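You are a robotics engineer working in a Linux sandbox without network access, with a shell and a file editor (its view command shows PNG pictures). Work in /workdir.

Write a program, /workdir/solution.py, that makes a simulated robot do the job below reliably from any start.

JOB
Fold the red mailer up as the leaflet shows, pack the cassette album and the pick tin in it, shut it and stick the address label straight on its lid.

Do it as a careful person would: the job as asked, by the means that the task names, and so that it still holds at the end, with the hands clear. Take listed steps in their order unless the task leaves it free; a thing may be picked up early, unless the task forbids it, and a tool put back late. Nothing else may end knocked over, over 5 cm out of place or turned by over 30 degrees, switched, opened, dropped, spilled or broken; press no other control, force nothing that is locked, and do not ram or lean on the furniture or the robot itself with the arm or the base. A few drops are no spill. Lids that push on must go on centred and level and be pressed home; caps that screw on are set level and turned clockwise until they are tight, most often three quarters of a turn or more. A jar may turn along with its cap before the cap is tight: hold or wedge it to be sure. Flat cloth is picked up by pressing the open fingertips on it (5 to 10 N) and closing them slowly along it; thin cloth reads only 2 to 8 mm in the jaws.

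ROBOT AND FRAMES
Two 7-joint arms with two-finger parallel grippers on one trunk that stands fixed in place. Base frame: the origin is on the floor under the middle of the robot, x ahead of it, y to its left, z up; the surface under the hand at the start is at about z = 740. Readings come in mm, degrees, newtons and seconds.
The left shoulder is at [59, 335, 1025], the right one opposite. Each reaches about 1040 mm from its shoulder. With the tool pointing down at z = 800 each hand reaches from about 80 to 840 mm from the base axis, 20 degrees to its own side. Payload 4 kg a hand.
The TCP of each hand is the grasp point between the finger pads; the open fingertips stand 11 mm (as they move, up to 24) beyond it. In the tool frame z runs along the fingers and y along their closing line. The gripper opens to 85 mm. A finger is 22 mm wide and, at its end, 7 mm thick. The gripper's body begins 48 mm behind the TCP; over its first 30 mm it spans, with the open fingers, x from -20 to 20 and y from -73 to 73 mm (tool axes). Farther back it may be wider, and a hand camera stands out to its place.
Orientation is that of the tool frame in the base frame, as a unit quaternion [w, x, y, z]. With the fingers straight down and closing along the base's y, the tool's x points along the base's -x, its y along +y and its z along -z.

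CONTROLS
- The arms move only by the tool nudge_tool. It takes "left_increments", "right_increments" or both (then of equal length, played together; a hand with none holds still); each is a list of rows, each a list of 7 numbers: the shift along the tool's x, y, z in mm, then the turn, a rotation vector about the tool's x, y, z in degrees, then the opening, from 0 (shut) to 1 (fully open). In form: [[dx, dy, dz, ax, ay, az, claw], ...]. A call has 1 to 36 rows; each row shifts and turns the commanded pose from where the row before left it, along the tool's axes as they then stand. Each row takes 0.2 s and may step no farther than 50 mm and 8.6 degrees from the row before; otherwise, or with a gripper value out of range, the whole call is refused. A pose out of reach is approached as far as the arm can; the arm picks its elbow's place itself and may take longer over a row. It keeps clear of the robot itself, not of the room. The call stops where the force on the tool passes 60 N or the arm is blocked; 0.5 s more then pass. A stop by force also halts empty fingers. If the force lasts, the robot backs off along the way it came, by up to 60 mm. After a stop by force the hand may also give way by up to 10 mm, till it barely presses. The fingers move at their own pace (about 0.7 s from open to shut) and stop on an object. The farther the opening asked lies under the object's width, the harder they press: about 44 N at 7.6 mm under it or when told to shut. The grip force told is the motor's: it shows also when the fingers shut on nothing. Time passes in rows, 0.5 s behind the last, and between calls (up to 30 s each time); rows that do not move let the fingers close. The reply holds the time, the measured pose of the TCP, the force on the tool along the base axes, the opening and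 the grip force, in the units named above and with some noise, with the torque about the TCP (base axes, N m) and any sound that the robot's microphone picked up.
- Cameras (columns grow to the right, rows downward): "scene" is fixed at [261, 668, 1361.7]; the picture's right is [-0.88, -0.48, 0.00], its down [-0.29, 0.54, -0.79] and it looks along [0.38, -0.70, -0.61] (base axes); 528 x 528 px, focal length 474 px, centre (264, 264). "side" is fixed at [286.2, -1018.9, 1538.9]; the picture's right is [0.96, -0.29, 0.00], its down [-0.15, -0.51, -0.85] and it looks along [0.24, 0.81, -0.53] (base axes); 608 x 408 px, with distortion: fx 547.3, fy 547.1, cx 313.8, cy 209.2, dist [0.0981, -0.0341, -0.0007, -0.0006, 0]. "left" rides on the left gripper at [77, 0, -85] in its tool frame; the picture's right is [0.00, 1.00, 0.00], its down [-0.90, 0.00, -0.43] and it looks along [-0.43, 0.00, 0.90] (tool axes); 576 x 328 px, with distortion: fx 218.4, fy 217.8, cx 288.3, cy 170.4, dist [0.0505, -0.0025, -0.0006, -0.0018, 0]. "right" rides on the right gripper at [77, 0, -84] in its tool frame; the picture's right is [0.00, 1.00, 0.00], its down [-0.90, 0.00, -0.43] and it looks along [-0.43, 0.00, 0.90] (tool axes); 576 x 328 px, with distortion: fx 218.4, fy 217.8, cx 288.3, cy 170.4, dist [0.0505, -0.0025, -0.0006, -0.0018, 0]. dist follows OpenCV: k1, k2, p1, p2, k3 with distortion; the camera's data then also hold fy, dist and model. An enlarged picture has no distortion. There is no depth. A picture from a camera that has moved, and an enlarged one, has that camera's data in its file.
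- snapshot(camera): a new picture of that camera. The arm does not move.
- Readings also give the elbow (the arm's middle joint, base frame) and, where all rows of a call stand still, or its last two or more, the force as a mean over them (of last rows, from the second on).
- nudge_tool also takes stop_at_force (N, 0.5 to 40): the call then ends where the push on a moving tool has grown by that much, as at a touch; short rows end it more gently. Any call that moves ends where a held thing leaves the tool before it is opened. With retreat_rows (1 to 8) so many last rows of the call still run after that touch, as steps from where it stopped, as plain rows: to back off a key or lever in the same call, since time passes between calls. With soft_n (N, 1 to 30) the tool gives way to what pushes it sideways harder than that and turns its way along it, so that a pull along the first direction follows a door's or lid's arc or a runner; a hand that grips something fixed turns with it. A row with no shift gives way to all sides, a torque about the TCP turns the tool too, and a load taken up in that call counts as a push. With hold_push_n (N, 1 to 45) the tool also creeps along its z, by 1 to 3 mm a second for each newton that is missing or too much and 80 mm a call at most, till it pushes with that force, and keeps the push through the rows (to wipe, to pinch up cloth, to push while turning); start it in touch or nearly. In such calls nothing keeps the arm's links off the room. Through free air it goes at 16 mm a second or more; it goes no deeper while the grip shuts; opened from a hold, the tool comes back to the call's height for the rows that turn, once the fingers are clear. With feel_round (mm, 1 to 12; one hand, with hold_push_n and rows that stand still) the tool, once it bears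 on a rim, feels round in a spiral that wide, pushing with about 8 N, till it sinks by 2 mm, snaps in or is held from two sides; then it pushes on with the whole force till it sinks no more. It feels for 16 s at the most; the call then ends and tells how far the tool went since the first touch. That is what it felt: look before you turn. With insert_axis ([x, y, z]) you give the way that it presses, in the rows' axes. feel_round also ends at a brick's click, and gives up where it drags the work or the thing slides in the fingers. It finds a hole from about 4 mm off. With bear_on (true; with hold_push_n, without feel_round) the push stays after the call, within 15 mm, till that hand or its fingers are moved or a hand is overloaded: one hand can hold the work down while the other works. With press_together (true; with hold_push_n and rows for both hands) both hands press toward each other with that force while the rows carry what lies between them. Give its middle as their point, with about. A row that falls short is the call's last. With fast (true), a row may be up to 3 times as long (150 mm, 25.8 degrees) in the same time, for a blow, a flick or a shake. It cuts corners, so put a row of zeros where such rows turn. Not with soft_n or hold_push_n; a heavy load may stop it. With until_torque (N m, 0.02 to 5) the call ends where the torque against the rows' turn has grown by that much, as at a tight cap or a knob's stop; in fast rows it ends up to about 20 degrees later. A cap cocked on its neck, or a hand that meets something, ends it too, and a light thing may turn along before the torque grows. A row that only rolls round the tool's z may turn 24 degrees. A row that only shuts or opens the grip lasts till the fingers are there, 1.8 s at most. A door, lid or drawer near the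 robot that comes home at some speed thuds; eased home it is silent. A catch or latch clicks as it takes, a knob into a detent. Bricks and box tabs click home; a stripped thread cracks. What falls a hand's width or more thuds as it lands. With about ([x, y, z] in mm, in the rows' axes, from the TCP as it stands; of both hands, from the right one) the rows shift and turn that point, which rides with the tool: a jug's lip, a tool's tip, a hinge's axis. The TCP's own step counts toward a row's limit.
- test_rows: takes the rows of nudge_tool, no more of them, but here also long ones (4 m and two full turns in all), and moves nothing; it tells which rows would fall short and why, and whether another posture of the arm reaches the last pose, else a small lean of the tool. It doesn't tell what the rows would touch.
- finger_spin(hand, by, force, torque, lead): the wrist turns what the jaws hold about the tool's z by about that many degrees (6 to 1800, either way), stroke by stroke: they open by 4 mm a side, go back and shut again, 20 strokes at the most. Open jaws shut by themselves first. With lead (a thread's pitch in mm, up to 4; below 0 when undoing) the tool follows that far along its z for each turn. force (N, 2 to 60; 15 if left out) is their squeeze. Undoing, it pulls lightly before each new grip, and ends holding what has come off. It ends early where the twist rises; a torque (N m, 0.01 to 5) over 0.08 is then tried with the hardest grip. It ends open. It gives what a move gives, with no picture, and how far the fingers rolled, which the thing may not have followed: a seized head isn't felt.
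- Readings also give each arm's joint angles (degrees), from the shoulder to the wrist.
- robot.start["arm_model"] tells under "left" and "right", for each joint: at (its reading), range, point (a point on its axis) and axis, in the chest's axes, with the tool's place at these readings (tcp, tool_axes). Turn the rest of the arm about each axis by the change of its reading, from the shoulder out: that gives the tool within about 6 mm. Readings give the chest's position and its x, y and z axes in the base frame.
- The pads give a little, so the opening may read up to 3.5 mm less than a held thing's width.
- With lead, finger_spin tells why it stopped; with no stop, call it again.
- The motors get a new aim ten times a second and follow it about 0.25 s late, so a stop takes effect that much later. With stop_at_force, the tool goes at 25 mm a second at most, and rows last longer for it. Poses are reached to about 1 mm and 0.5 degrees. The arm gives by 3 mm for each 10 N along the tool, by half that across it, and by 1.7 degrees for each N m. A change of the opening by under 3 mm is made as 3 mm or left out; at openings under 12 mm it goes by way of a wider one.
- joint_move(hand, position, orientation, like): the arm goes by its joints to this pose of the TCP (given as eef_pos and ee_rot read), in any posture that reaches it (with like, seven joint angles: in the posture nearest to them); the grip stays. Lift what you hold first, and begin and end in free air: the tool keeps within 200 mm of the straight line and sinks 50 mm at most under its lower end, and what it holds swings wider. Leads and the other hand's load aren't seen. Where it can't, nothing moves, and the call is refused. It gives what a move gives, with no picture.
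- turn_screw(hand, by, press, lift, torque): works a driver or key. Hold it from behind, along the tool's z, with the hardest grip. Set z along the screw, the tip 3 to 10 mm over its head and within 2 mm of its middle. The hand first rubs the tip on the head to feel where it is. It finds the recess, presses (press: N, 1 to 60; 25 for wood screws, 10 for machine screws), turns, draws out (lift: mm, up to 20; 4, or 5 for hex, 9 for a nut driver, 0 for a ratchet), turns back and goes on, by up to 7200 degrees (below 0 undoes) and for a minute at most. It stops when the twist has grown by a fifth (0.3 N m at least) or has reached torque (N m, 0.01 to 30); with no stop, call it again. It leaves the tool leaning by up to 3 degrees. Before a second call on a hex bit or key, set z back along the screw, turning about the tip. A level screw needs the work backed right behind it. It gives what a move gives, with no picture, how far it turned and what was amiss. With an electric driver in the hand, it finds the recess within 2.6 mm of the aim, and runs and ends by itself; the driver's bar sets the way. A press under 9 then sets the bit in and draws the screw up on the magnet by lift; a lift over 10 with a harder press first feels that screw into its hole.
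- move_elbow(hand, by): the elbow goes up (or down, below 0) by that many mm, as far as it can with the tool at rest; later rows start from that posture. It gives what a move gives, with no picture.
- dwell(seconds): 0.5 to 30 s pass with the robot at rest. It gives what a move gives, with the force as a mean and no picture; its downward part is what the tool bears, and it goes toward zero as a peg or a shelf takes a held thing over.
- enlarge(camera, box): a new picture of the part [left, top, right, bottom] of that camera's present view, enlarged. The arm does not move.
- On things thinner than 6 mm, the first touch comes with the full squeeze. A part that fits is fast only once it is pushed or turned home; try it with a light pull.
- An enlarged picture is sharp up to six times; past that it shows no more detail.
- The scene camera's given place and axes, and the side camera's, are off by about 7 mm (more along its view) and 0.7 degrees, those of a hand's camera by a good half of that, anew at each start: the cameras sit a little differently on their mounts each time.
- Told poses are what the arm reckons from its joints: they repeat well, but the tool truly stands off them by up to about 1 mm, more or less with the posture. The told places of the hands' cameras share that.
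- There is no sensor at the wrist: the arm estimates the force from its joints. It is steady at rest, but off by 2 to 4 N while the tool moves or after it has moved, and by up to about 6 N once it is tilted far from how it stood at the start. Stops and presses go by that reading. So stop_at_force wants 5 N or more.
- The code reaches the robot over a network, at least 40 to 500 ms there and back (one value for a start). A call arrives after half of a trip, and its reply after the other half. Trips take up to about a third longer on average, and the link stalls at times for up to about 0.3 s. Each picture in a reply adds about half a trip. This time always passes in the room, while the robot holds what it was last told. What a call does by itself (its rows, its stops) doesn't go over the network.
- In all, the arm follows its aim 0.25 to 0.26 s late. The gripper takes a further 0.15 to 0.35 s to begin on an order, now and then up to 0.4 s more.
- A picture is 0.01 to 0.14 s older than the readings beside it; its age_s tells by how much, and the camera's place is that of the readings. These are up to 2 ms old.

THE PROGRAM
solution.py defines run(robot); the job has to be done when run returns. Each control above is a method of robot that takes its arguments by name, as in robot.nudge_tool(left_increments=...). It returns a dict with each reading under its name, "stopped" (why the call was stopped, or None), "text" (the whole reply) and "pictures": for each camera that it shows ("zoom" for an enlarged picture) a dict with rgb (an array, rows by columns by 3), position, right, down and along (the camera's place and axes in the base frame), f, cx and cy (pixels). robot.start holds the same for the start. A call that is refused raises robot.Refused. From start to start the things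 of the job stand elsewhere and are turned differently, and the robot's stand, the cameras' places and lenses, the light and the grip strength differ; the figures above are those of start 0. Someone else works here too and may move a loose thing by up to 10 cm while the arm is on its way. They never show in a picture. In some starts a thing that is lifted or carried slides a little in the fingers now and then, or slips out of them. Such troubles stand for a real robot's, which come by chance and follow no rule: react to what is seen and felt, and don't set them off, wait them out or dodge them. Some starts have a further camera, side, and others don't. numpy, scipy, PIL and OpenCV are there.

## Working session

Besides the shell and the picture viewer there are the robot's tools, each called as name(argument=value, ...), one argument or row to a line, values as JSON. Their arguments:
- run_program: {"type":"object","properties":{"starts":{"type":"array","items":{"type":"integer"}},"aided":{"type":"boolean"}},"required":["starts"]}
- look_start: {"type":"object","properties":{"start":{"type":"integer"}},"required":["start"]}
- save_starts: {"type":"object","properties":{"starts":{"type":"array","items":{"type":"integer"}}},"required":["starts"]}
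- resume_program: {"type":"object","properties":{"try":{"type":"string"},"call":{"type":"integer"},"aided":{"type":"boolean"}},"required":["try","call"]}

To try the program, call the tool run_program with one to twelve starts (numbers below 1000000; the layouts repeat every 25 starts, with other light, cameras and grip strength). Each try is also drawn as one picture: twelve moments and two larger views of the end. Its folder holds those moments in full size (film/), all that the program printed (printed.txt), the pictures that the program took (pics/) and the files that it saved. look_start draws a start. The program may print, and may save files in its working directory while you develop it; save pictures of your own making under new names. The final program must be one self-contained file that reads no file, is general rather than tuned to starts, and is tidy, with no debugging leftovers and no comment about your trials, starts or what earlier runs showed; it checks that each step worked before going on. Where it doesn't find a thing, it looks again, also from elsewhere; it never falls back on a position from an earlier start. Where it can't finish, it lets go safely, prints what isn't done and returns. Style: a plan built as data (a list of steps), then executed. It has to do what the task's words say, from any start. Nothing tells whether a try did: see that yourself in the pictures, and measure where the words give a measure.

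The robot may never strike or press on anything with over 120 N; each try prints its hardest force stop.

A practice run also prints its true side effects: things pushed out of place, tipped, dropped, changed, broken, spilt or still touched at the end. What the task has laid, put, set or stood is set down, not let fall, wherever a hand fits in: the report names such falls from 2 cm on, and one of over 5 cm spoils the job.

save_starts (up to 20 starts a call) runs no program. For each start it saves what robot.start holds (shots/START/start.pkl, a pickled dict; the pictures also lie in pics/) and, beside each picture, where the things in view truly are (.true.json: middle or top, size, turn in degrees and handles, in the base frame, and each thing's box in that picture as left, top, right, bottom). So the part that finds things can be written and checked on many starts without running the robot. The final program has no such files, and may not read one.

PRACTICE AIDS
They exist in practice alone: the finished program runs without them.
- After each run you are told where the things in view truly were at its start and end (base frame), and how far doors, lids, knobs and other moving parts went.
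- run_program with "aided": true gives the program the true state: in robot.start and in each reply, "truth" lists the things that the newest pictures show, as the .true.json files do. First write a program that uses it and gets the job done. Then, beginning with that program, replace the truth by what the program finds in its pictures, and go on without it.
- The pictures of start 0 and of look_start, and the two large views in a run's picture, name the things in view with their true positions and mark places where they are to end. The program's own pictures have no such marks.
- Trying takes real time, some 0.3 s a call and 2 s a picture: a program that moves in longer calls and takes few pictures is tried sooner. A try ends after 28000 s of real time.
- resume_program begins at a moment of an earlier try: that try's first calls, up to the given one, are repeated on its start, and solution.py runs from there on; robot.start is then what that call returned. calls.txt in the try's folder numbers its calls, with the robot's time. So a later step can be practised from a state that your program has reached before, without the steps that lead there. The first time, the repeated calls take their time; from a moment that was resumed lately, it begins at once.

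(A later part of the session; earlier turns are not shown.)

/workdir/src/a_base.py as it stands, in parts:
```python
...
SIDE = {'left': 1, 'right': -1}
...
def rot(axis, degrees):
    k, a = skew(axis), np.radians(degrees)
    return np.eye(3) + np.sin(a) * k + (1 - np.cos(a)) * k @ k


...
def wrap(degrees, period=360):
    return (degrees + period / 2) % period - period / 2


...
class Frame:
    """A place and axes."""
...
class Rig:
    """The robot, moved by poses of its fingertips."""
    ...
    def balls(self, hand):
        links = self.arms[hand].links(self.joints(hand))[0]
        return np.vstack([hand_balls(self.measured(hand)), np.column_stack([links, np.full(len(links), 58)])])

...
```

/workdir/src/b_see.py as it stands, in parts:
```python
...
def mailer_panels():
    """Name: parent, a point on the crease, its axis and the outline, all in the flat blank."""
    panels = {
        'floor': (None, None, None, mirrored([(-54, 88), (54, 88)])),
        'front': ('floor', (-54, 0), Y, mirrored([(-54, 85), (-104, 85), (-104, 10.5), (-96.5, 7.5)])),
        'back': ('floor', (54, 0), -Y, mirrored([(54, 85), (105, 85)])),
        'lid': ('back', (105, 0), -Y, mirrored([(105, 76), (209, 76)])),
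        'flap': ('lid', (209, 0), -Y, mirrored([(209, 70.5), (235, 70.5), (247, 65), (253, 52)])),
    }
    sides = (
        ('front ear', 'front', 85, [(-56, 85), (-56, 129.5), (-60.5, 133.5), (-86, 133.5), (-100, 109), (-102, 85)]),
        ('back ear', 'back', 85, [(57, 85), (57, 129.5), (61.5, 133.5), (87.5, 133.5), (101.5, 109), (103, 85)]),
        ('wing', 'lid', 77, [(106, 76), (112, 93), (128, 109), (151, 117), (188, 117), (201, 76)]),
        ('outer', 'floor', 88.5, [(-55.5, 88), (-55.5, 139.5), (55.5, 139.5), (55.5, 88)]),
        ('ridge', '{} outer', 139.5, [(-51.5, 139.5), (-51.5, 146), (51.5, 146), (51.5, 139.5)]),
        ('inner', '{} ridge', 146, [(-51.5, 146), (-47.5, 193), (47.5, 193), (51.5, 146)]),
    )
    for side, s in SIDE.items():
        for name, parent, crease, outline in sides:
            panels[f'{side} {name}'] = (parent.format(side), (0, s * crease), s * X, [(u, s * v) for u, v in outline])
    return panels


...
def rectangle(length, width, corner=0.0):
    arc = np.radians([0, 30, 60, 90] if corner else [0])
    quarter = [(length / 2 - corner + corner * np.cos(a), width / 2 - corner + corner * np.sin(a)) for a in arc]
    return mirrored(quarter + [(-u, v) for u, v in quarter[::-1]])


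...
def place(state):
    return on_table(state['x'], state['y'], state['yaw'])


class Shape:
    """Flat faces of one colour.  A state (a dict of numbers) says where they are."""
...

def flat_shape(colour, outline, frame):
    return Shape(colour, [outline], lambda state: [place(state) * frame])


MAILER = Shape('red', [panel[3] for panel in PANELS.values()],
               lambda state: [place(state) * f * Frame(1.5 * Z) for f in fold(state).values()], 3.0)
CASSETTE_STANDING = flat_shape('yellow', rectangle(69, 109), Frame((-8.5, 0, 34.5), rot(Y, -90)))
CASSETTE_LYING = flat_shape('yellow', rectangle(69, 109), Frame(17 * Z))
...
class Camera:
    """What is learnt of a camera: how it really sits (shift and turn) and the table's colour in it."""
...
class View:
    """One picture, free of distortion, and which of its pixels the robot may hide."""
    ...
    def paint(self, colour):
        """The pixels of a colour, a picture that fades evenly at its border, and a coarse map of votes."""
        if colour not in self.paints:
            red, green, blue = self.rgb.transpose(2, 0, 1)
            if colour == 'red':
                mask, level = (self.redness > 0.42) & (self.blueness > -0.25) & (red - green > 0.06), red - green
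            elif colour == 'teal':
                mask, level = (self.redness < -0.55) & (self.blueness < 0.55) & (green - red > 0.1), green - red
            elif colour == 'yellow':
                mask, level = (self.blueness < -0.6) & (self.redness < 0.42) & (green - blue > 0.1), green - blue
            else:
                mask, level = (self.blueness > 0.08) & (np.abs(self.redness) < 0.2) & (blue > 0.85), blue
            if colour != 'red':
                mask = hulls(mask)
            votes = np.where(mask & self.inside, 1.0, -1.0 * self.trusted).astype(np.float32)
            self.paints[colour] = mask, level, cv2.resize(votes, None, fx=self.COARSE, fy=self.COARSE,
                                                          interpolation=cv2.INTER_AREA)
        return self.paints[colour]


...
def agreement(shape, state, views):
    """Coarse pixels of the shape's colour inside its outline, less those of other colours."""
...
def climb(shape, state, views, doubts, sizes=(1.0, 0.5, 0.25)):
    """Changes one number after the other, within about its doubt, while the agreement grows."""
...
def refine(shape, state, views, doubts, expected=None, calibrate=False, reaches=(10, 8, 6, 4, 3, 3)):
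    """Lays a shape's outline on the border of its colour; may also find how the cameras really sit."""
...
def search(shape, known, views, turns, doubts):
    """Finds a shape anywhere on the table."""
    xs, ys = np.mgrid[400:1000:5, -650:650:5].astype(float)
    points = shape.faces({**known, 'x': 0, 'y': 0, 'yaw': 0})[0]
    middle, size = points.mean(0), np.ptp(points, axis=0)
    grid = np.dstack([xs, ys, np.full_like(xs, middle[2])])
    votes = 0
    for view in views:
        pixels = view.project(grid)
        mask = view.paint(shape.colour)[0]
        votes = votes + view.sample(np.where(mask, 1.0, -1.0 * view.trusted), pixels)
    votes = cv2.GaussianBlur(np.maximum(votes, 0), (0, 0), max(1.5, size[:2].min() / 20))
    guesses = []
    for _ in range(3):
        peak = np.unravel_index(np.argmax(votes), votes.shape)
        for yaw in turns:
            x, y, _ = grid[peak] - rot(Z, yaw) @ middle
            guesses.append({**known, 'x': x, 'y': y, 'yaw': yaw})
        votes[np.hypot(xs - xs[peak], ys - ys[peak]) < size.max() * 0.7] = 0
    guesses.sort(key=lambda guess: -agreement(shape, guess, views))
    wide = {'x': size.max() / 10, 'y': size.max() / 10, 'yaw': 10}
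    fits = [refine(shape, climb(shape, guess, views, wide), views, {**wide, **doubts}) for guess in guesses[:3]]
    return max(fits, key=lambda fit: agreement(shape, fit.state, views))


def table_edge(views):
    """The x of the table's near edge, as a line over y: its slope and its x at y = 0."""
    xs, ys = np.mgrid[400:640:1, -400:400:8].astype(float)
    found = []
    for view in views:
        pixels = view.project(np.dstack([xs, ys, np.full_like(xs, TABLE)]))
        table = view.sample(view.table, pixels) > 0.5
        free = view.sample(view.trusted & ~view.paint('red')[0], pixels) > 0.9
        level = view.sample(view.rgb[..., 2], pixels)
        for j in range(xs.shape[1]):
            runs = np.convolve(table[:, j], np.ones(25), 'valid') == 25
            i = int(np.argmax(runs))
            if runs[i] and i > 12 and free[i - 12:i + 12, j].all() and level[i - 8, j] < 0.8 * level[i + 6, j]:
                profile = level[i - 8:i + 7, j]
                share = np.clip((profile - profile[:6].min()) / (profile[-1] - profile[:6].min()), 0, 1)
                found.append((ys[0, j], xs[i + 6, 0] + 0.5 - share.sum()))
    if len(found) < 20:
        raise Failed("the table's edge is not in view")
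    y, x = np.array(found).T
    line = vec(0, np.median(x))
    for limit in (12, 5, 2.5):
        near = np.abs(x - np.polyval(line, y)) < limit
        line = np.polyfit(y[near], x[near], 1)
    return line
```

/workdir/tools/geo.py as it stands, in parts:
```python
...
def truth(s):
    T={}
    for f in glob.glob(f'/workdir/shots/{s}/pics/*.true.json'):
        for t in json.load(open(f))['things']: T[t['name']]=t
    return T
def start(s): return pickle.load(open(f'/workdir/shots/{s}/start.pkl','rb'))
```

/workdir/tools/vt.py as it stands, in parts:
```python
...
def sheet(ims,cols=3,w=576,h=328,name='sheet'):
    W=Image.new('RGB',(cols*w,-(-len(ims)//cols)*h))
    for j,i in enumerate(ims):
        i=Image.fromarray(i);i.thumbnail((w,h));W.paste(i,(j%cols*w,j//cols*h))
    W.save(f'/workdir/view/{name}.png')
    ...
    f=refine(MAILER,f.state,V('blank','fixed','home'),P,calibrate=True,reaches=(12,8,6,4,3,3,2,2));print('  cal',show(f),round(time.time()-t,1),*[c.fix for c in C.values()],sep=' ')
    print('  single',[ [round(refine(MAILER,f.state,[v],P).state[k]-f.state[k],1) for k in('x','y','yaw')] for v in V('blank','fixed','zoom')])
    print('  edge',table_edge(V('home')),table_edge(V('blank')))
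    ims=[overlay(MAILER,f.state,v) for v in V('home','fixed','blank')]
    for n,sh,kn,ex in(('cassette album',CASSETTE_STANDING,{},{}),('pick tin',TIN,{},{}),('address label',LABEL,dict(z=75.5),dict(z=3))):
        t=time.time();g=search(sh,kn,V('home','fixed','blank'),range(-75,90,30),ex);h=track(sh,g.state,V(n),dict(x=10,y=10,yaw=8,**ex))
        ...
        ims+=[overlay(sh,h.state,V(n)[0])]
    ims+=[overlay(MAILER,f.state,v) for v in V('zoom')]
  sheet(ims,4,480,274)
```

```bash
cd /workdir && python3 - <<'E'
s=open('src/b_see.py').read()
s=s.replace("[(106, 76), (112, 93), (128, 109), (151, 117), (188, 117), (201, 76)]","[(106, 76), (113, 89), (122, 99), (133, 107.5), (152, 118), (187.5, 118), (202.5, 76)]")
s=s.replace("[(209, 70.5), (235, 70.5), (247, 65), (253, 52)]","[(209, 72), (235, 71.5), (247, 65), (253, 52)]")
s=s.replace("(87.5, 133.5), (101.5, 109), (103, 85)","(86.5, 133.5), (100.5, 109), (102.5, 85)")
s=s.replace("[(-55.5, 88), (-55.5, 139.5), (55.5, 139.5), (55.5, 88)]","[(-55, 88), (-55, 139), (55, 139), (55, 88)]")
s=s.replace("[(-51.5, 139.5), (-51.5, 146), (51.5, 146), (51.5, 139.5)]","[(-50.5, 139), (-50.5, 146), (50.5, 146), (50.5, 139)]")
s=s.replace("[(-51.5, 146), (-47.5, 193), (47.5, 193), (51.5, 146)]","[(-50.5, 146), (-47.5, 193.5), (47.5, 193.5), (50.5, 146)]")
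s=s.replace("""def flat_shape(colour, outline, frame):
    return Shape(colour, [outline], lambda state: [place(state) * frame])""","""def slab(colour, outline, frame, thickness=0.0):
    return Shape(colour, [outline], lambda state: [place(state) * Frame(state.get('z', 0) * Z) * frame], thickness)""")
a=s.index("CASSETTE_STANDING =");b=s.index("\n\n\n# ----",a)
s=s[:a]+"""CASSETTE_STANDING = slab('yellow', rectangle(69, 109), Frame(34.5 * Z, rot(Y, -90)), 17.0)
CASSETTE_LYING = slab('yellow', rectangle(69, 109), Frame(17 * Z))
TIN = slab('teal', rectangle(53, 83, 9), Frame(20 * Z))
LABEL = slab('white', rectangle(60, 90), Frame(75.5 * Z))"""+s[b:]
s=s.replace("(self.blueness < -0.6) & (self.redness < 0.42)","(self.blueness < -0.33) & (np.abs(self.redness - 0.1) < 0.2)")
s=s.replace("(self.redness < -0.55) & (self.blueness < 0.55)","(self.redness < -0.4) & (self.blueness < 0.3)")
s=s.replace("(self.blueness > 0.08) & (np.abs(self.redness) < 0.2) & (blue > 0.85)","(self.blueness > 0.06) & (np.abs(self.redness) < 0.15) & (blue > 0.95)")
a=s.index("    guesses = []\n");b=s.index("def table_edge")
s=s[:a]+"""    wide = {'x': size.max() / 10, 'y': size.max() / 10, 'yaw': 10}
    fits = []
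    for _ in range(6):
        peak = np.unravel_index(np.argmax(votes), votes.shape)
        if fits and votes[peak] < 0.02:
            break
        guesses = [{**known, **dict(zip('xy', grid[peak] - rot(Z, yaw) @ middle)), 'yaw': yaw} for yaw in turns]
        for guess in sorted(guesses, key=lambda guess: -agreement(shape, guess, views))[:2]:
            fits.append(refine(shape, climb(shape, guess, views, wide), views, {**wide, **doubts}))
        votes[np.hypot(xs - xs[peak], ys - ys[peak]) < size.max() * 0.6] = 0
    return max(fits, key=lambda fit: fit.match ** 2 * fit.count)


"""+s[b:]
open('src/b_see.py','w').write(s)
s=open('tools/vt.py').read()
s=s.replace("dict(z=75.5),dict(z=3)","dict(z=0),dict(z=3)").replace("    print('  single'","    #print('  single'")
s=s.replace("for v in V('zoom')]\n","for v in V('zoom')[:0]]\n")
open('tools/vt.py','w').write(s)
E
python3 tools/vt.py 5 18 14 6 | cut -c1-170; python3 - <<'E'
import sys;sys.path[:0]=['/workdir/tools']
from vt import *
import geo
# rough search from the start pictures of all layouts
for s in range(25):
    d=geo.start(s);T=geo.truth(s)
    class R: start=d
    g=Rig(R);balls=np.vstack([g.balls(h) for h in SIDE])
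    V=[]
    for k,p in d['pictures'].items():
        try: V.append(View(Camera(k in SIDE),p,balls))
        except Failed as e: print(k,e)
    out=[]
    for n,sh,tn in(('red mailer',MAILER,range(-60,61,15)),('cassette album',CASSETTE_STANDING,range(-75,90,30)),('pick tin',TIN,range(-75,90,30)),('address label',LABEL,range(-75,90,30))):
        f=search(sh,{},V,tn,{});t=T[n]
        out.append('%5.0f%4.0f%4.0f m%.1f'%(f.state['x']-t['centre'][0],f.state['y']-t['centre'][1],wrap(f.state['yaw']-t['yaw']-90,180),f.match))
    try: e=table_edge(V)
    except Failed: e=None
    print('%2d'%s,*out,e)
im=Image.open('/workdir/runs/038_start22/pics/202_scene.png').crop((100,100,420,340)).resize((960,720));im.save('/workdir/view/sheet.png')
E
```

```text
5 views 0.3 [[164.0, 151.0, 130.0], [166.0, 161.0, 142.0], [177.0, 166.0, 144.0], [179.0, 169.0, 148.0]]
  rough x=633.1 y=-166.6 yaw=14.1 m=0.53 n=1219 ([637.0, -169.0, 741.0], 14.0) 1.7
  cal x=636.6 y=-168.2 yaw=14.0 m=0.99 n=3154 0.2 [ 1.05 -0.69  2.01 -0.17 -0.19 -0.2 ] [-2.46 -1.88 -1.07 -0.4   0.12  0.38] [-1.29 -1.47  0.56 -0.19 -0.39  0.13] [-4.76
  edge [ -0.   528.57] [ -0.   529.56]
   cassette album x=853.1 y=137.4 yaw=-141.1 m=0.93 n=545 | x=852.8 y=138.3 yaw=-140.7 m=0.95 n=85 ([853.0, 137.0, 774.0], 39.0) 0.4
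   pick tin x=597.0 y=173.8 yaw=-5.8 m=0.88 n=408 | x=595.9 y=177.4 yaw=-5.9 m=0.99 n=124 ([598.0, 176.0, 750.0], -6.0) 0.7
   address label z=-0.1 x=944.5 y=-12.7 yaw=-2.2 m=0.04 n=604 | z=-0.1 x=944.5 y=-12.7 yaw=-2.2 m=0.00 n=71 ([745.0, -376.0, 816.0], -19.0) 0.8
18 views 0.2 [[172.0, 157.0, 122.0], [137.0, 125.0, 97.0], [154.0, 143.0, 112.0], [154.0, 142.0, 111.0]]
  rough x=624.8 y=-26.8 yaw=16.2 m=0.80 n=1198 ([626.0, -30.0, 741.0], 16.0) 1.7
  cal x=625.6 y=-30.3 yaw=16.3 m=0.99 n=3160 0.2 [-1.74 -1.16  0.78 -0.18 -0.25 -0.23] [-2.69 -2.33 -3.11 -0.19  0.03  0.44] [-1.24  0.13 -3.2   0.37  0.31 -0.39] [ 3.   
  edge [ -0.   478.72] [  0.   480.35]
   cassette album x=780.7 y=234.9 yaw=-21.0 m=0.81 n=575 | x=781.3 y=236.4 yaw=-20.4 m=0.97 n=172 ([781.0, 236.0, 774.0], -20.0) 0.6
   pick tin x=542.2 y=290.3 yaw=-11.4 m=0.95 n=382 | x=540.6 y=293.7 yaw=-11.3 m=0.98 n=124 ([542.0, 293.0, 750.0], -11.0) 0.7
   address label z=0.0 x=964.0 y=77.3 yaw=3.9 m=0.04 n=616 | z=0.0 x=964.0 y=77.3 yaw=3.9 m=0.00 n=66 ([571.0, -350.0, 816.0], 14.0) 0.8
14 views 0.2 [[147.0, 131.0, 101.0], [153.0, 132.0, 99.0], [144.0, 129.0, 99.0], [141.0, 133.0, 106.0]]
  rough x=610.3 y=-23.3 yaw=-24.4 m=0.74 n=1270 ([613.0, -23.0, 741.0], -25.0) 1.8
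  cal x=613.5 y=-22.8 yaw=-24.6 m=0.99 n=3208 0.2 [ 2.97  0.08 -1.   -0.36 -0.13  0.28] [-3.19  0.4   4.48 -0.19 -0.15 -0.19] [ 4.6  -3.14 -4.37 -0.19  0.51 -0.04] [1.   
  edge [  0.   479.31] [  0.   481.45]
   cassette album x=730.5 y=233.4 yaw=7.0 m=0.94 n=619 | x=730.6 y=235.9 yaw=7.2 m=0.97 n=169 ([729.0, 234.0, 774.0], 7.0) 0.6
   pick tin x=546.4 y=283.6 yaw=2.0 m=0.94 n=412 | x=544.4 y=288.5 yaw=2.4 m=1.00 n=124 ([545.0, 286.0, 750.0], 2.0) 0.8
   address label z=0.4 x=787.4 y=-245.4 yaw=-24.0 m=0.97 n=592 | z=0.4 x=788.0 y=-245.6 yaw=-24.1 m=1.00 n=148 ([788.0, -247.0, 816.0], -24.0) 0.8
6 views 0.2 [[153.0, 149.0, 133.0], [150.0, 139.0, 120.0], [180.0, 172.0, 151.0], [164.0, 150.0, 131.0]]
  rough x=624.4 y=0.2 yaw=-12.4 m=0.78 n=1161 ([622.0, 0.0, 741.0], -13.0) 1.7
  cal x=623.3 y=-0.2 yaw=-12.6 m=0.99 n=3147 0.2 [ 3.23 -2.95  4.56 -0.39 -0.07 -0.04] [-0.58 -4.96 -6.9   0.1  -0.04  0.15] [ 1.85  2.29  7.13  0.   -0.12 -0.07] [-0.69 
  edge [ -0.   530.08] [  0.   531.53]
   cassette album x=756.8 y=170.1 yaw=13.1 m=0.89 n=775 | x=756.3 y=170.4 yaw=14.1 m=0.75 n=165 ([755.0, 170.0, 774.0], 13.0) 0.5
   pick tin x=731.5 y=316.5 yaw=7.4 m=0.98 n=434 | x=731.5 y=319.1 yaw=8.3 m=1.00 n=124 ([731.0, 318.0, 750.0], 8.0) 0.8
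   address label z=-0.5 x=931.8 y=19.4 yaw=6.1 m=0.04 n=617 | z=-0.5 x=931.8 y=19.4 yaw=6.1 m=0.00 n=67 ([770.0, -359.0, 816.0], -22.0) 0.8
 0     4  -1   0 m0.8     2  -1   1 m0.7    -0  -0   1 m0.8   328 339 -73 m0.1 [ -0.   484.82]
 1     3   3   0 m0.8     3   5  -0 m0.8     1   7   0 m0.7   281 481  -8 m0.1 [ -0.   482.27]
 2     3   2   0 m0.7     3   7  -1 m0.5     3  -2  -1 m0.7    15   2   2 m0.6 [  0.   482.23]
 3     1  -3  -0 m0.8     2  -5   1 m0.6     1  -5  -1 m0.9    -1   1   1 m0.7 [  0.01 529.94]
 4     1   1  -0 m0.7     1   1  -1 m0.6     2   1   4 m0.6     7 -11   0 m0.5 [ -0.   480.12]
 5    -4   1   0 m0.6    13  -7   4 m0.6    -5   1  -7 m0.5    -4   3   1 m0.7 [ -0.   526.05]
 6     2  -0   1 m0.7     5  -2  -1 m0.7     2  -0  -0 m0.9   142 456  41 m0.3 [ -0.01 533.17]
 7    -3  -1   1 m0.7     0  -3  -0 m0.8    -4  -1   0 m0.7    -1   2   1 m0.6 [ -0.   476.69]
 8    -3  -0  -0 m0.7    -3   6  -4 m0.7     0  -2  -1 m0.8    -2   2  -0 m0.7 [ -0.  475.2]
 9    -2  -1   1 m0.7    -2  -0   1 m0.8    -2  -7  -7 m0.5    -0   0   0 m0.7 [ -0.01 476.07]
10     3   0   0 m0.6     4   3  -1 m0.8     1   4   0 m0.7   185 502 -34 m0.1 [ -0.01 478.04]
11    -1  -0  -0 m0.6    -2  -4   2 m0.7    -4  -5  -5 m0.6     1   1   1 m0.6 [  0.   479.65]
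12     6  -4  -1 m0.6    -0  -3  -8 m0.5    -5   1   0 m0.5   218 275  83 m0.1 [ -0.   482.27]
13    -1   0   0 m0.7    -3  -1   0 m0.6    -2   1   1 m0.7     0   4  -0 m0.6 [ -0.01 479.02]
14    -2  -0   1 m0.7    -2   1   1 m0.5    -2  -3   2 m0.7    -2   2   1 m0.6 [  0.   477.75]
15    -2  -0   1 m0.6    -1  -1  -1 m0.8    -4   1   0 m0.7     4   0  -1 m0.4 [ -0.01 529.31]
16    -1  -1   0 m0.6    12   3   1 m0.7     7   4  -2 m0.5    11  -2   1 m0.7 [  0.01 531.39]
17     1   6  -0 m0.8     3   5   0 m0.7     2   7  -0 m0.7     1   7   0 m0.7 [  0.01 480.89]
18    -1   3   0 m0.7     2   4  -0 m0.8     1   3   0 m0.8     0   3  -1 m0.6 [  0.   478.49]
19    -1   3  -0 m0.6     1   5  -0 m0.4    -3   6  -5 m0.6    -6 -15   3 m0.5 [ -0.   478.37]
20     3   4   0 m0.7   138-813  85 m0.2    -0  -5   3 m0.5     6   2  -0 m0.7 [  0.   482.41]
21    -1  -2  -0 m0.8    -1  -3   0 m0.8    -2  -4   1 m0.9     2  -5   1 m0.7 [  0.   529.95]
22    -2  -0  -0 m0.6     2   1   2 m0.8    -3   0  -0 m0.7     9  -7   1 m0.5 [  0.01 478.61]
23     0   2   0 m0.7     1   0  -1 m0.7     2  -2  -0 m0.9     0   5  -1 m0.7 [  0.   532.66]
24    -2   1   0 m0.5    -6   0  -1 m0.5    -6   1   1 m0.5    18  18   1 m0.7 [ -0.   477.95]
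```

View /workdir/view/sheet.png

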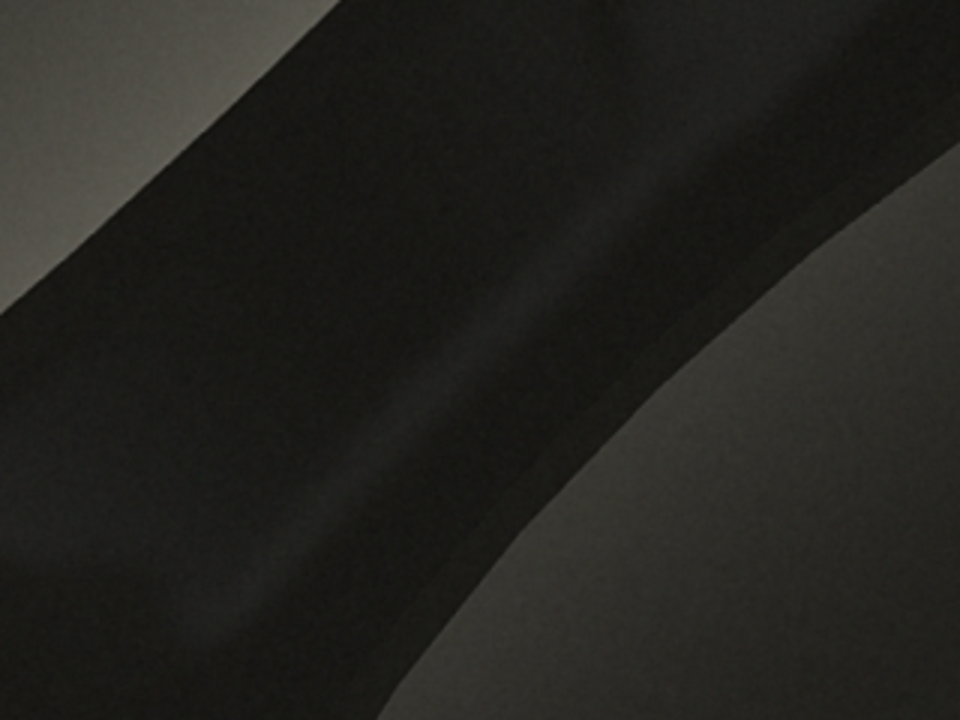

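```bash
cd /workdir; ls; ls src tools; wc -l src/* lib.py ex.py; cat src/a_base.py
```

```text
__pycache__
ex.py
lib.py
pics
runs
shots
solution.py
src
start0
tools
view
src:
__pycache__
a_base.py
b_see.py

tools:
__pycache__
cam.py
geo.py
ik.py
kin.py
last.sh
sheet.py
summ.py
vt.py
      0 src/__pycache__
    348 src/a_base.py
    367 src/b_see.py
    137 lib.py
    448 ex.py
   1300 total
"""Folds the red mailer, packs the cassette and the tin, shuts the lid and sticks the label on it.

Lengths are in mm, angles in degrees.  The mailer's own frame has its origin under the middle of
its floor, u toward the lid, v to the left and z up.
"""
import re
from collections import namedtuple

import cv2
import numpy as np
from scipy.spatial.transform import Rotation

X, Y, Z = np.eye(3)
TABLE = 740.0
SIDE = {'left': 1, 'right': -1}
OTHER = {'left': 'right', 'right': 'left'}


class Failed(Exception):
    """A step did not work."""


# ---------------------------------------------------------------------------------------------
# Geometry
# ---------------------------------------------------------------------------------------------

def vec(*values):
    return np.array(values, float)


def unit(v):
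    return np.asarray(v, float) / np.linalg.norm(v)


def skew(v):
    return np.array([[0, -v[2], v[1]], [v[2], 0, -v[0]], [-v[1], v[0], 0]], float)


def rot(axis, degrees):
    k, a = skew(axis), np.radians(degrees)
    return np.eye(3) + np.sin(a) * k + (1 - np.cos(a)) * k @ k


def turn_between(a, b):
    """Rotation vector, in the axes of a, that turns a into b."""
    return Rotation.from_matrix(a.T @ b).as_rotvec(degrees=True)


def turned(rotvec):
    return Rotation.from_rotvec(rotvec, degrees=True).as_matrix()


def wrap(degrees, period=360):
    return (degrees + period / 2) % period - period / 2


def aim(z, x):
    """Tool axes from the direction of the fingers and of the camera's side."""
    return np.column_stack([x, np.cross(z, x), z])


class Frame:
    """A place and axes."""

    def __init__(self, origin=(0, 0, 0), axes=np.eye(3)):
        self.origin, self.axes = np.asarray(origin, float), axes

    def __call__(self, points):
        return np.asarray(points, float) @ self.axes.T + self.origin

    def __mul__(self, other):
        if isinstance(other, Frame):
            return Frame(self(other.origin), self.axes @ other.axes)
        return Pose(self(other.tip), self.axes @ other.axes, other.gap)

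    def local(self, points):
        return (np.asarray(points, float) - self.origin) @ self.axes


def on_table(x, y, yaw=0.0):
    return Frame((x, y, TABLE), rot(Z, yaw))


def hinge(point, axis, degrees):
    axes = rot(axis, degrees)
    return Frame(point - axes @ point, axes)


# ---------------------------------------------------------------------------------------------
# The hands and arms
# ---------------------------------------------------------------------------------------------

DOWN = aim(-Z, -X)
CAMERA = vec(77, 0, -85)
FINGERTIP = np.array([[a * 11, b * 7, 0] for a in (1, -1) for b in (1, -1)]
                     + [[a * 8, b * 13, -6.5] for a in (1, -1) for b in (1, -1)], float)


def finger_length(gap):
    """How far the fingertips stand beyond the TCP at this opening."""
    return np.sqrt(57.5 ** 2 - (gap / 2 - 5.6) ** 2) - 33.0


class Pose(namedtuple('Pose', 'tip axes gap', defaults=[0.0])):
    """A hand: the point between its fingertips, its axes and its opening."""

    @property
    def tcp(self):
        return self.tip - self.axes[:, 2] * finger_length(self.gap)

    def moved(self, *shift):
        return self._replace(tip=self.tip + vec(*shift))

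    def backed(self, distance):
        return self._replace(tip=self.tip - self.axes[:, 2] * distance)

    def opened(self, gap):
        return self._replace(gap=gap)

    def towards(self, other, t):
        return Pose(self.tip + (other.tip - self.tip) * t,
                    self.axes @ turned(turn_between(self.axes, other.axes) * t),
                    self.gap + (other.gap - self.gap) * t)

    def steps_to(self, other, mm, deg):
        far = max(np.linalg.norm(other.tcp - self.tcp) / mm,
                  np.linalg.norm(turn_between(self.axes, other.axes)) / deg)
        return max(1, int(np.ceil(far - 1e-6)))


def lean(hand, out=0.0, forward=0.0, camera=0.0):
    """Tool axes with the wrist leaning out to the hand's own side and the fingers pointing forward.

    The camera is on the robot's side at camera = 0 and on the inner side at 90.
    """
    s = SIDE[hand]
    return rot(Y, -forward) @ rot(X, -s * out) @ rot(Z, s * camera) @ DOWN


def touching(axes, point, direction):
    """Shut fingers that just touch a surface at a point, pushing in a direction."""
    return Pose(point - direction * max(FINGERTIP @ axes.T @ direction), axes)


def watching(point, axes, distance, gap=85.0):
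    """A hand whose camera has a point in the middle of its free view."""
    ray = rot(Y, -12) @ Z
    return Pose(point - axes @ (CAMERA + distance * ray - finger_length(gap) * Z), axes, gap)


def hand_balls(pose):
    """Balls (x, y, z, radius) that enclose a hand and its wrist."""
    half = pose.gap / 2
    balls = [(x, s * (half + 5), z, 9) for s in (1, -1) for x in (-5, 5) for z in (-7, -18, -29, -40)]
    balls += [(x, s * y, z, r) for s in (1, -1) for x in (-6, 6) for y, z, r in
              ((half + 8, -52, 15), (half * 0.7 + 22, -66, 15), (half * 0.5 + 37, -80, 15),
               (half * 0.25 + 50, -92, 15), (half * 0.4 + 12, -78, 15), (40, -106, 18))]
    balls += [(0, 0, -102, 26), (0, 0, -130, 42), (-38, 0, -130, 26), (45, 0, -140, 26),
              (78, 0, -120, 26), (55, -22, -185, 28), (55, 22, -185, 28)]
    balls += [(0, 0, z, 48) for z in range(-170, -340, -40)]
    balls = np.array(balls, float)
    return np.column_stack([Frame(pose.tip, pose.axes)(balls[:, :3]), balls[:, 3]])


def along_path(path, mm=25.0, deg=7.0):
    poses = [path[0]]
    for a, b in zip(path, path[1:]):
        n = a.steps_to(b, mm, deg)
        poses += [a.towards(b, k / n) for k in range(1, n + 1)]
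    return poses


class Arm:
    """Kinematics of one arm, for many postures at once."""

    def __init__(self, hand, start):
        model = start['arm_model'][hand]
        chest = Frame(start['chest position'], np.array(start['chest axes']).T)
        self.side = SIDE[hand]
        self.zero = np.array(model['at'])
        self.low, self.high = np.array(model['range']).T
        self.points = chest(model['point'])
        self.axes = np.array([chest.axes @ unit(a) for a in model['axis']])
        self.tool = chest * Frame(model['tcp'], np.array(model['tool_axes']).T)

    def forward(self, q):
        """TCP, tool axes, joint places and joint axes."""
        angles = np.radians(q - self.zero)[:, :, None, None]
        r, t = np.tile(np.eye(3), (len(q), 1, 1)), np.zeros((len(q), 3))
        places, axes = [], []
        for i, (point, axis) in enumerate(zip(self.points, self.axes)):
            places.append(r @ point + t)
            axes.append(r @ axis)
            k = skew(axis)
            r = r @ (np.eye(3) + np.sin(angles[:, i]) * k + (1 - np.cos(angles[:, i])) * (k @ k))
            t = places[-1] - r @ point
        return r @ self.tool.origin + t, r @ self.tool.axes, np.stack(places, 1), np.stack(axes, 1)

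    def solve(self, q, pose, rounds):
        """Postures near q that reach a pose, and by how much each misses it."""
        goal = pose.tcp
        for _ in range(rounds):
            tcp, r, places, axes = self.forward(q)
            error = np.hstack([(goal - tcp) / 300,
                               Rotation.from_matrix(pose.axes @ r.transpose(0, 2, 1)).as_rotvec()])
            jac = np.concatenate([np.cross(axes, tcp[:, None] - places) / 300, axes], 2)
            normal = jac.transpose(0, 2, 1) @ jac + 1e-3 * np.eye(6)
            step = (jac @ np.linalg.solve(normal, error[..., None]))[..., 0]
            step /= np.maximum(1, np.abs(step).max(1, keepdims=True) / 0.3)
            q = np.clip(q + np.degrees(step), self.low, self.high)
        return q, np.linalg.norm(error, axis=1) * 300

    def postures(self, pose):
        """Many different postures, elbow up, that reach a pose."""
        seeds = np.random.default_rng(0).uniform(self.low, self.high, (80, 7)) * [.35, 0, .6, .7, .8, .7, .9]
        q, miss = self.solve(seeds + [0, 60, 0, 0, 0, 0, 0], pose, 50)
        return q[(miss < 1) & (q[:, 1] > 0)]

    def links(self, q):
        """Points along the upper arm and the forearm."""
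        places = self.forward(q)[2]
        t = np.linspace(0, 1, 7)[None, :, None]
        return np.concatenate([places[:, a, None] * (1 - t) + places[:, b, None] * t
                               for a, b in ((1, 3), (3, 5))], 1)

    def ease(self, q, poses, other):
        """How easily each posture follows the poses: about the degrees that its joints have to spare."""
        worst = np.full(len(q), 30.0)
        for pose in poses:
            q, miss = self.solve(q, pose, 4)
            links = self.links(q)
            elbow = links[:, 6]
            apart = np.linalg.norm(links[:, 4:, None] - other[:, :3], axis=3) - other[:, 3] - 48
            worst = np.min([worst, np.minimum(q - self.low, self.high - q).min(1), np.abs(q[:, 5]) + 5,
                            (elbow[:, 2] - TABLE - 140) / 5, 33 - 3 * miss, 5 + apart.min((1, 2)) / 3,
                            (780 - elbow[:, 1] * self.side) / 4,
                            (elbow[:, 1] * self.side + np.maximum(elbow[:, 0] - 100, 0)) / 5], axis=0)
        return worst


class Rig:
    """The robot, moved by poses of its fingertips."""

    def __init__(self, robot):
        self.robot = robot
        self.reply = robot.start
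        self.arms = {hand: Arm(hand, robot.start) for hand in SIDE}
        self.told = {hand: self.measured(hand) for hand in SIDE}
        self.heard = ''

    def note(self, reply):
        self.reply = reply
        self.heard += reply['text']
        return reply

    def gap(self, hand):
        return self.reply[hand + '_finger_gap']

    def force(self, hand):
        return np.array(self.reply[hand + '_ft_force'])

    def joints(self, hand):
        return np.array([self.reply[hand + '_joint angles']], float)

    def measured(self, hand, gap=None):
        gap = np.clip(self.gap(hand), 0, 85) if gap is None else gap
        w, x, y, z = self.reply[hand + '_ee_rot']
        axes = Rotation.from_quat([x, y, z, w]).as_matrix()
        return Pose(self.reply[hand + '_eef_pos'] + axes[:, 2] * finger_length(gap), axes, gap)

    def balls(self, hand):
        links = self.arms[hand].links(self.joints(hand))[0]
        return np.vstack([hand_balls(self.measured(hand)), np.column_stack([links, np.full(len(links), 58)])])

    def wait(self, seconds):
        self.note(self.robot.dwell(seconds=seconds))

    def rows(self, goals, mm, deg):
        """Poses of both hands, row by row, from where they are through the goals."""
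        rows, now = [], self.told
        for goal in goals:
            n = max(now[hand].steps_to(goal[hand], mm, deg) for hand in SIDE)
            rows += [{hand: now[hand].towards(goal[hand], k / n) for hand in SIDE} for k in range(1, n + 1)]
            now = goal
        return rows

    def increments(self, hand, rows):
        poses = [self.told[hand]] + [row[hand] for row in rows]
        return [[*(a.axes.T @ (b.tcp - a.tcp)).tolist(), *turn_between(a.axes, b.axes).tolist(),
                 float(np.clip(b.gap / 85, 0, 1))] for a, b in zip(poses, poses[1:])]

    def move(self, paths, mm=40.0, deg=8.0, **options):
        """Moves the hands in step along their paths.  Returns why they were stopped, if they were."""
        goals = [{hand: paths[hand][min(i, len(paths[hand]) - 1)] if hand in paths else self.told[hand]
                  for hand in SIDE} for i in range(max(map(len, paths.values())))]
        rows, hands = self.rows(goals, mm, deg), list(paths)
        for _ in range(30):
            part = rows[:36]
            sent = {hand + '_increments': self.increments(hand, part) for hand in hands}
            stopped = self.note(self.robot.nudge_tool(**sent, **options))['stopped']
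            if not stopped:
                self.told, rows = dict(part[-1]), rows[36:]
                if not rows:
                    break
                continue
            row = re.search(r'row (\d+)', stopped)
            done = min(int(row.group(1)), len(part)) if row else 1
            self.told = {hand: self.measured(hand, part[done - 1][hand].gap) for hand in SIDE}
            if 'left the tool' not in stopped:
                break
            rows, hands = self.rows(rows[done - 1:done], min(mm, 8), deg) + rows[done:], list(SIDE)
        return stopped

    def swing(self, hand, pose, posture):
        """Goes to a pose by the joints; both ends must be high above the table."""
        x, y, z, w = Rotation.from_matrix(pose.axes).as_quat().tolist()
        pose = pose.opened(self.told[hand].gap)
        self.note(self.robot.joint_move(hand=hand, position=pose.tcp.tolist(), orientation=[w, x, y, z],
                                        like=posture.tolist()))
        self.told[hand] = self.measured(hand, pose.gap) if self.reply['stopped'] else pose

    def home(self, hand, axes=None, gap=None):
        """A pose high up on the hand's own side."""
        axes = lean(hand, 15) if axes is None else axes
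        tip = vec(440, SIDE[hand] * 330, TABLE + 310) + axes[:, 2] * [170, 110, 0]
        return Pose(tip, axes, self.told[hand].gap if gap is None else gap)

    def ease(self, hand, path, postures=None):
        postures = self.joints(hand) if postures is None else postures
        return self.arms[hand].ease(postures, along_path(path, 50, 12), self.balls(OTHER[hand]))

    def prepare(self, hand, path):
        """Brings a free hand to the start of a path, in a posture that suits all of the path."""
        now, home = self.told[hand], self.home(hand, path[0].axes, path[0].gap)
        height = max(now.tip[2], path[0].tip[2])
        over = [Pose(vec(*pose.tip[:2], height), pose.axes, pose.gap) for pose in (now, path[0])]
        direct = self.ease(hand, [now] + over + path)[0]
        if direct < 15:
            postures = self.arms[hand].postures(home)
            if not len(postures):
                raise Failed('the arm has no posture for this')
            ease = self.ease(hand, [home] + path, postures)
            best = np.argmax(ease - np.abs(postures - self.joints(hand)).max(1) / 40)
            if ease[best] > direct + 2:
                self.move({hand: [self.home(hand, now.axes)]})
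                self.swing(hand, home, postures[best])
                over = [home]
        self.move({hand: over + [path[0]]})wc: src/__pycache__: Is a directory
```

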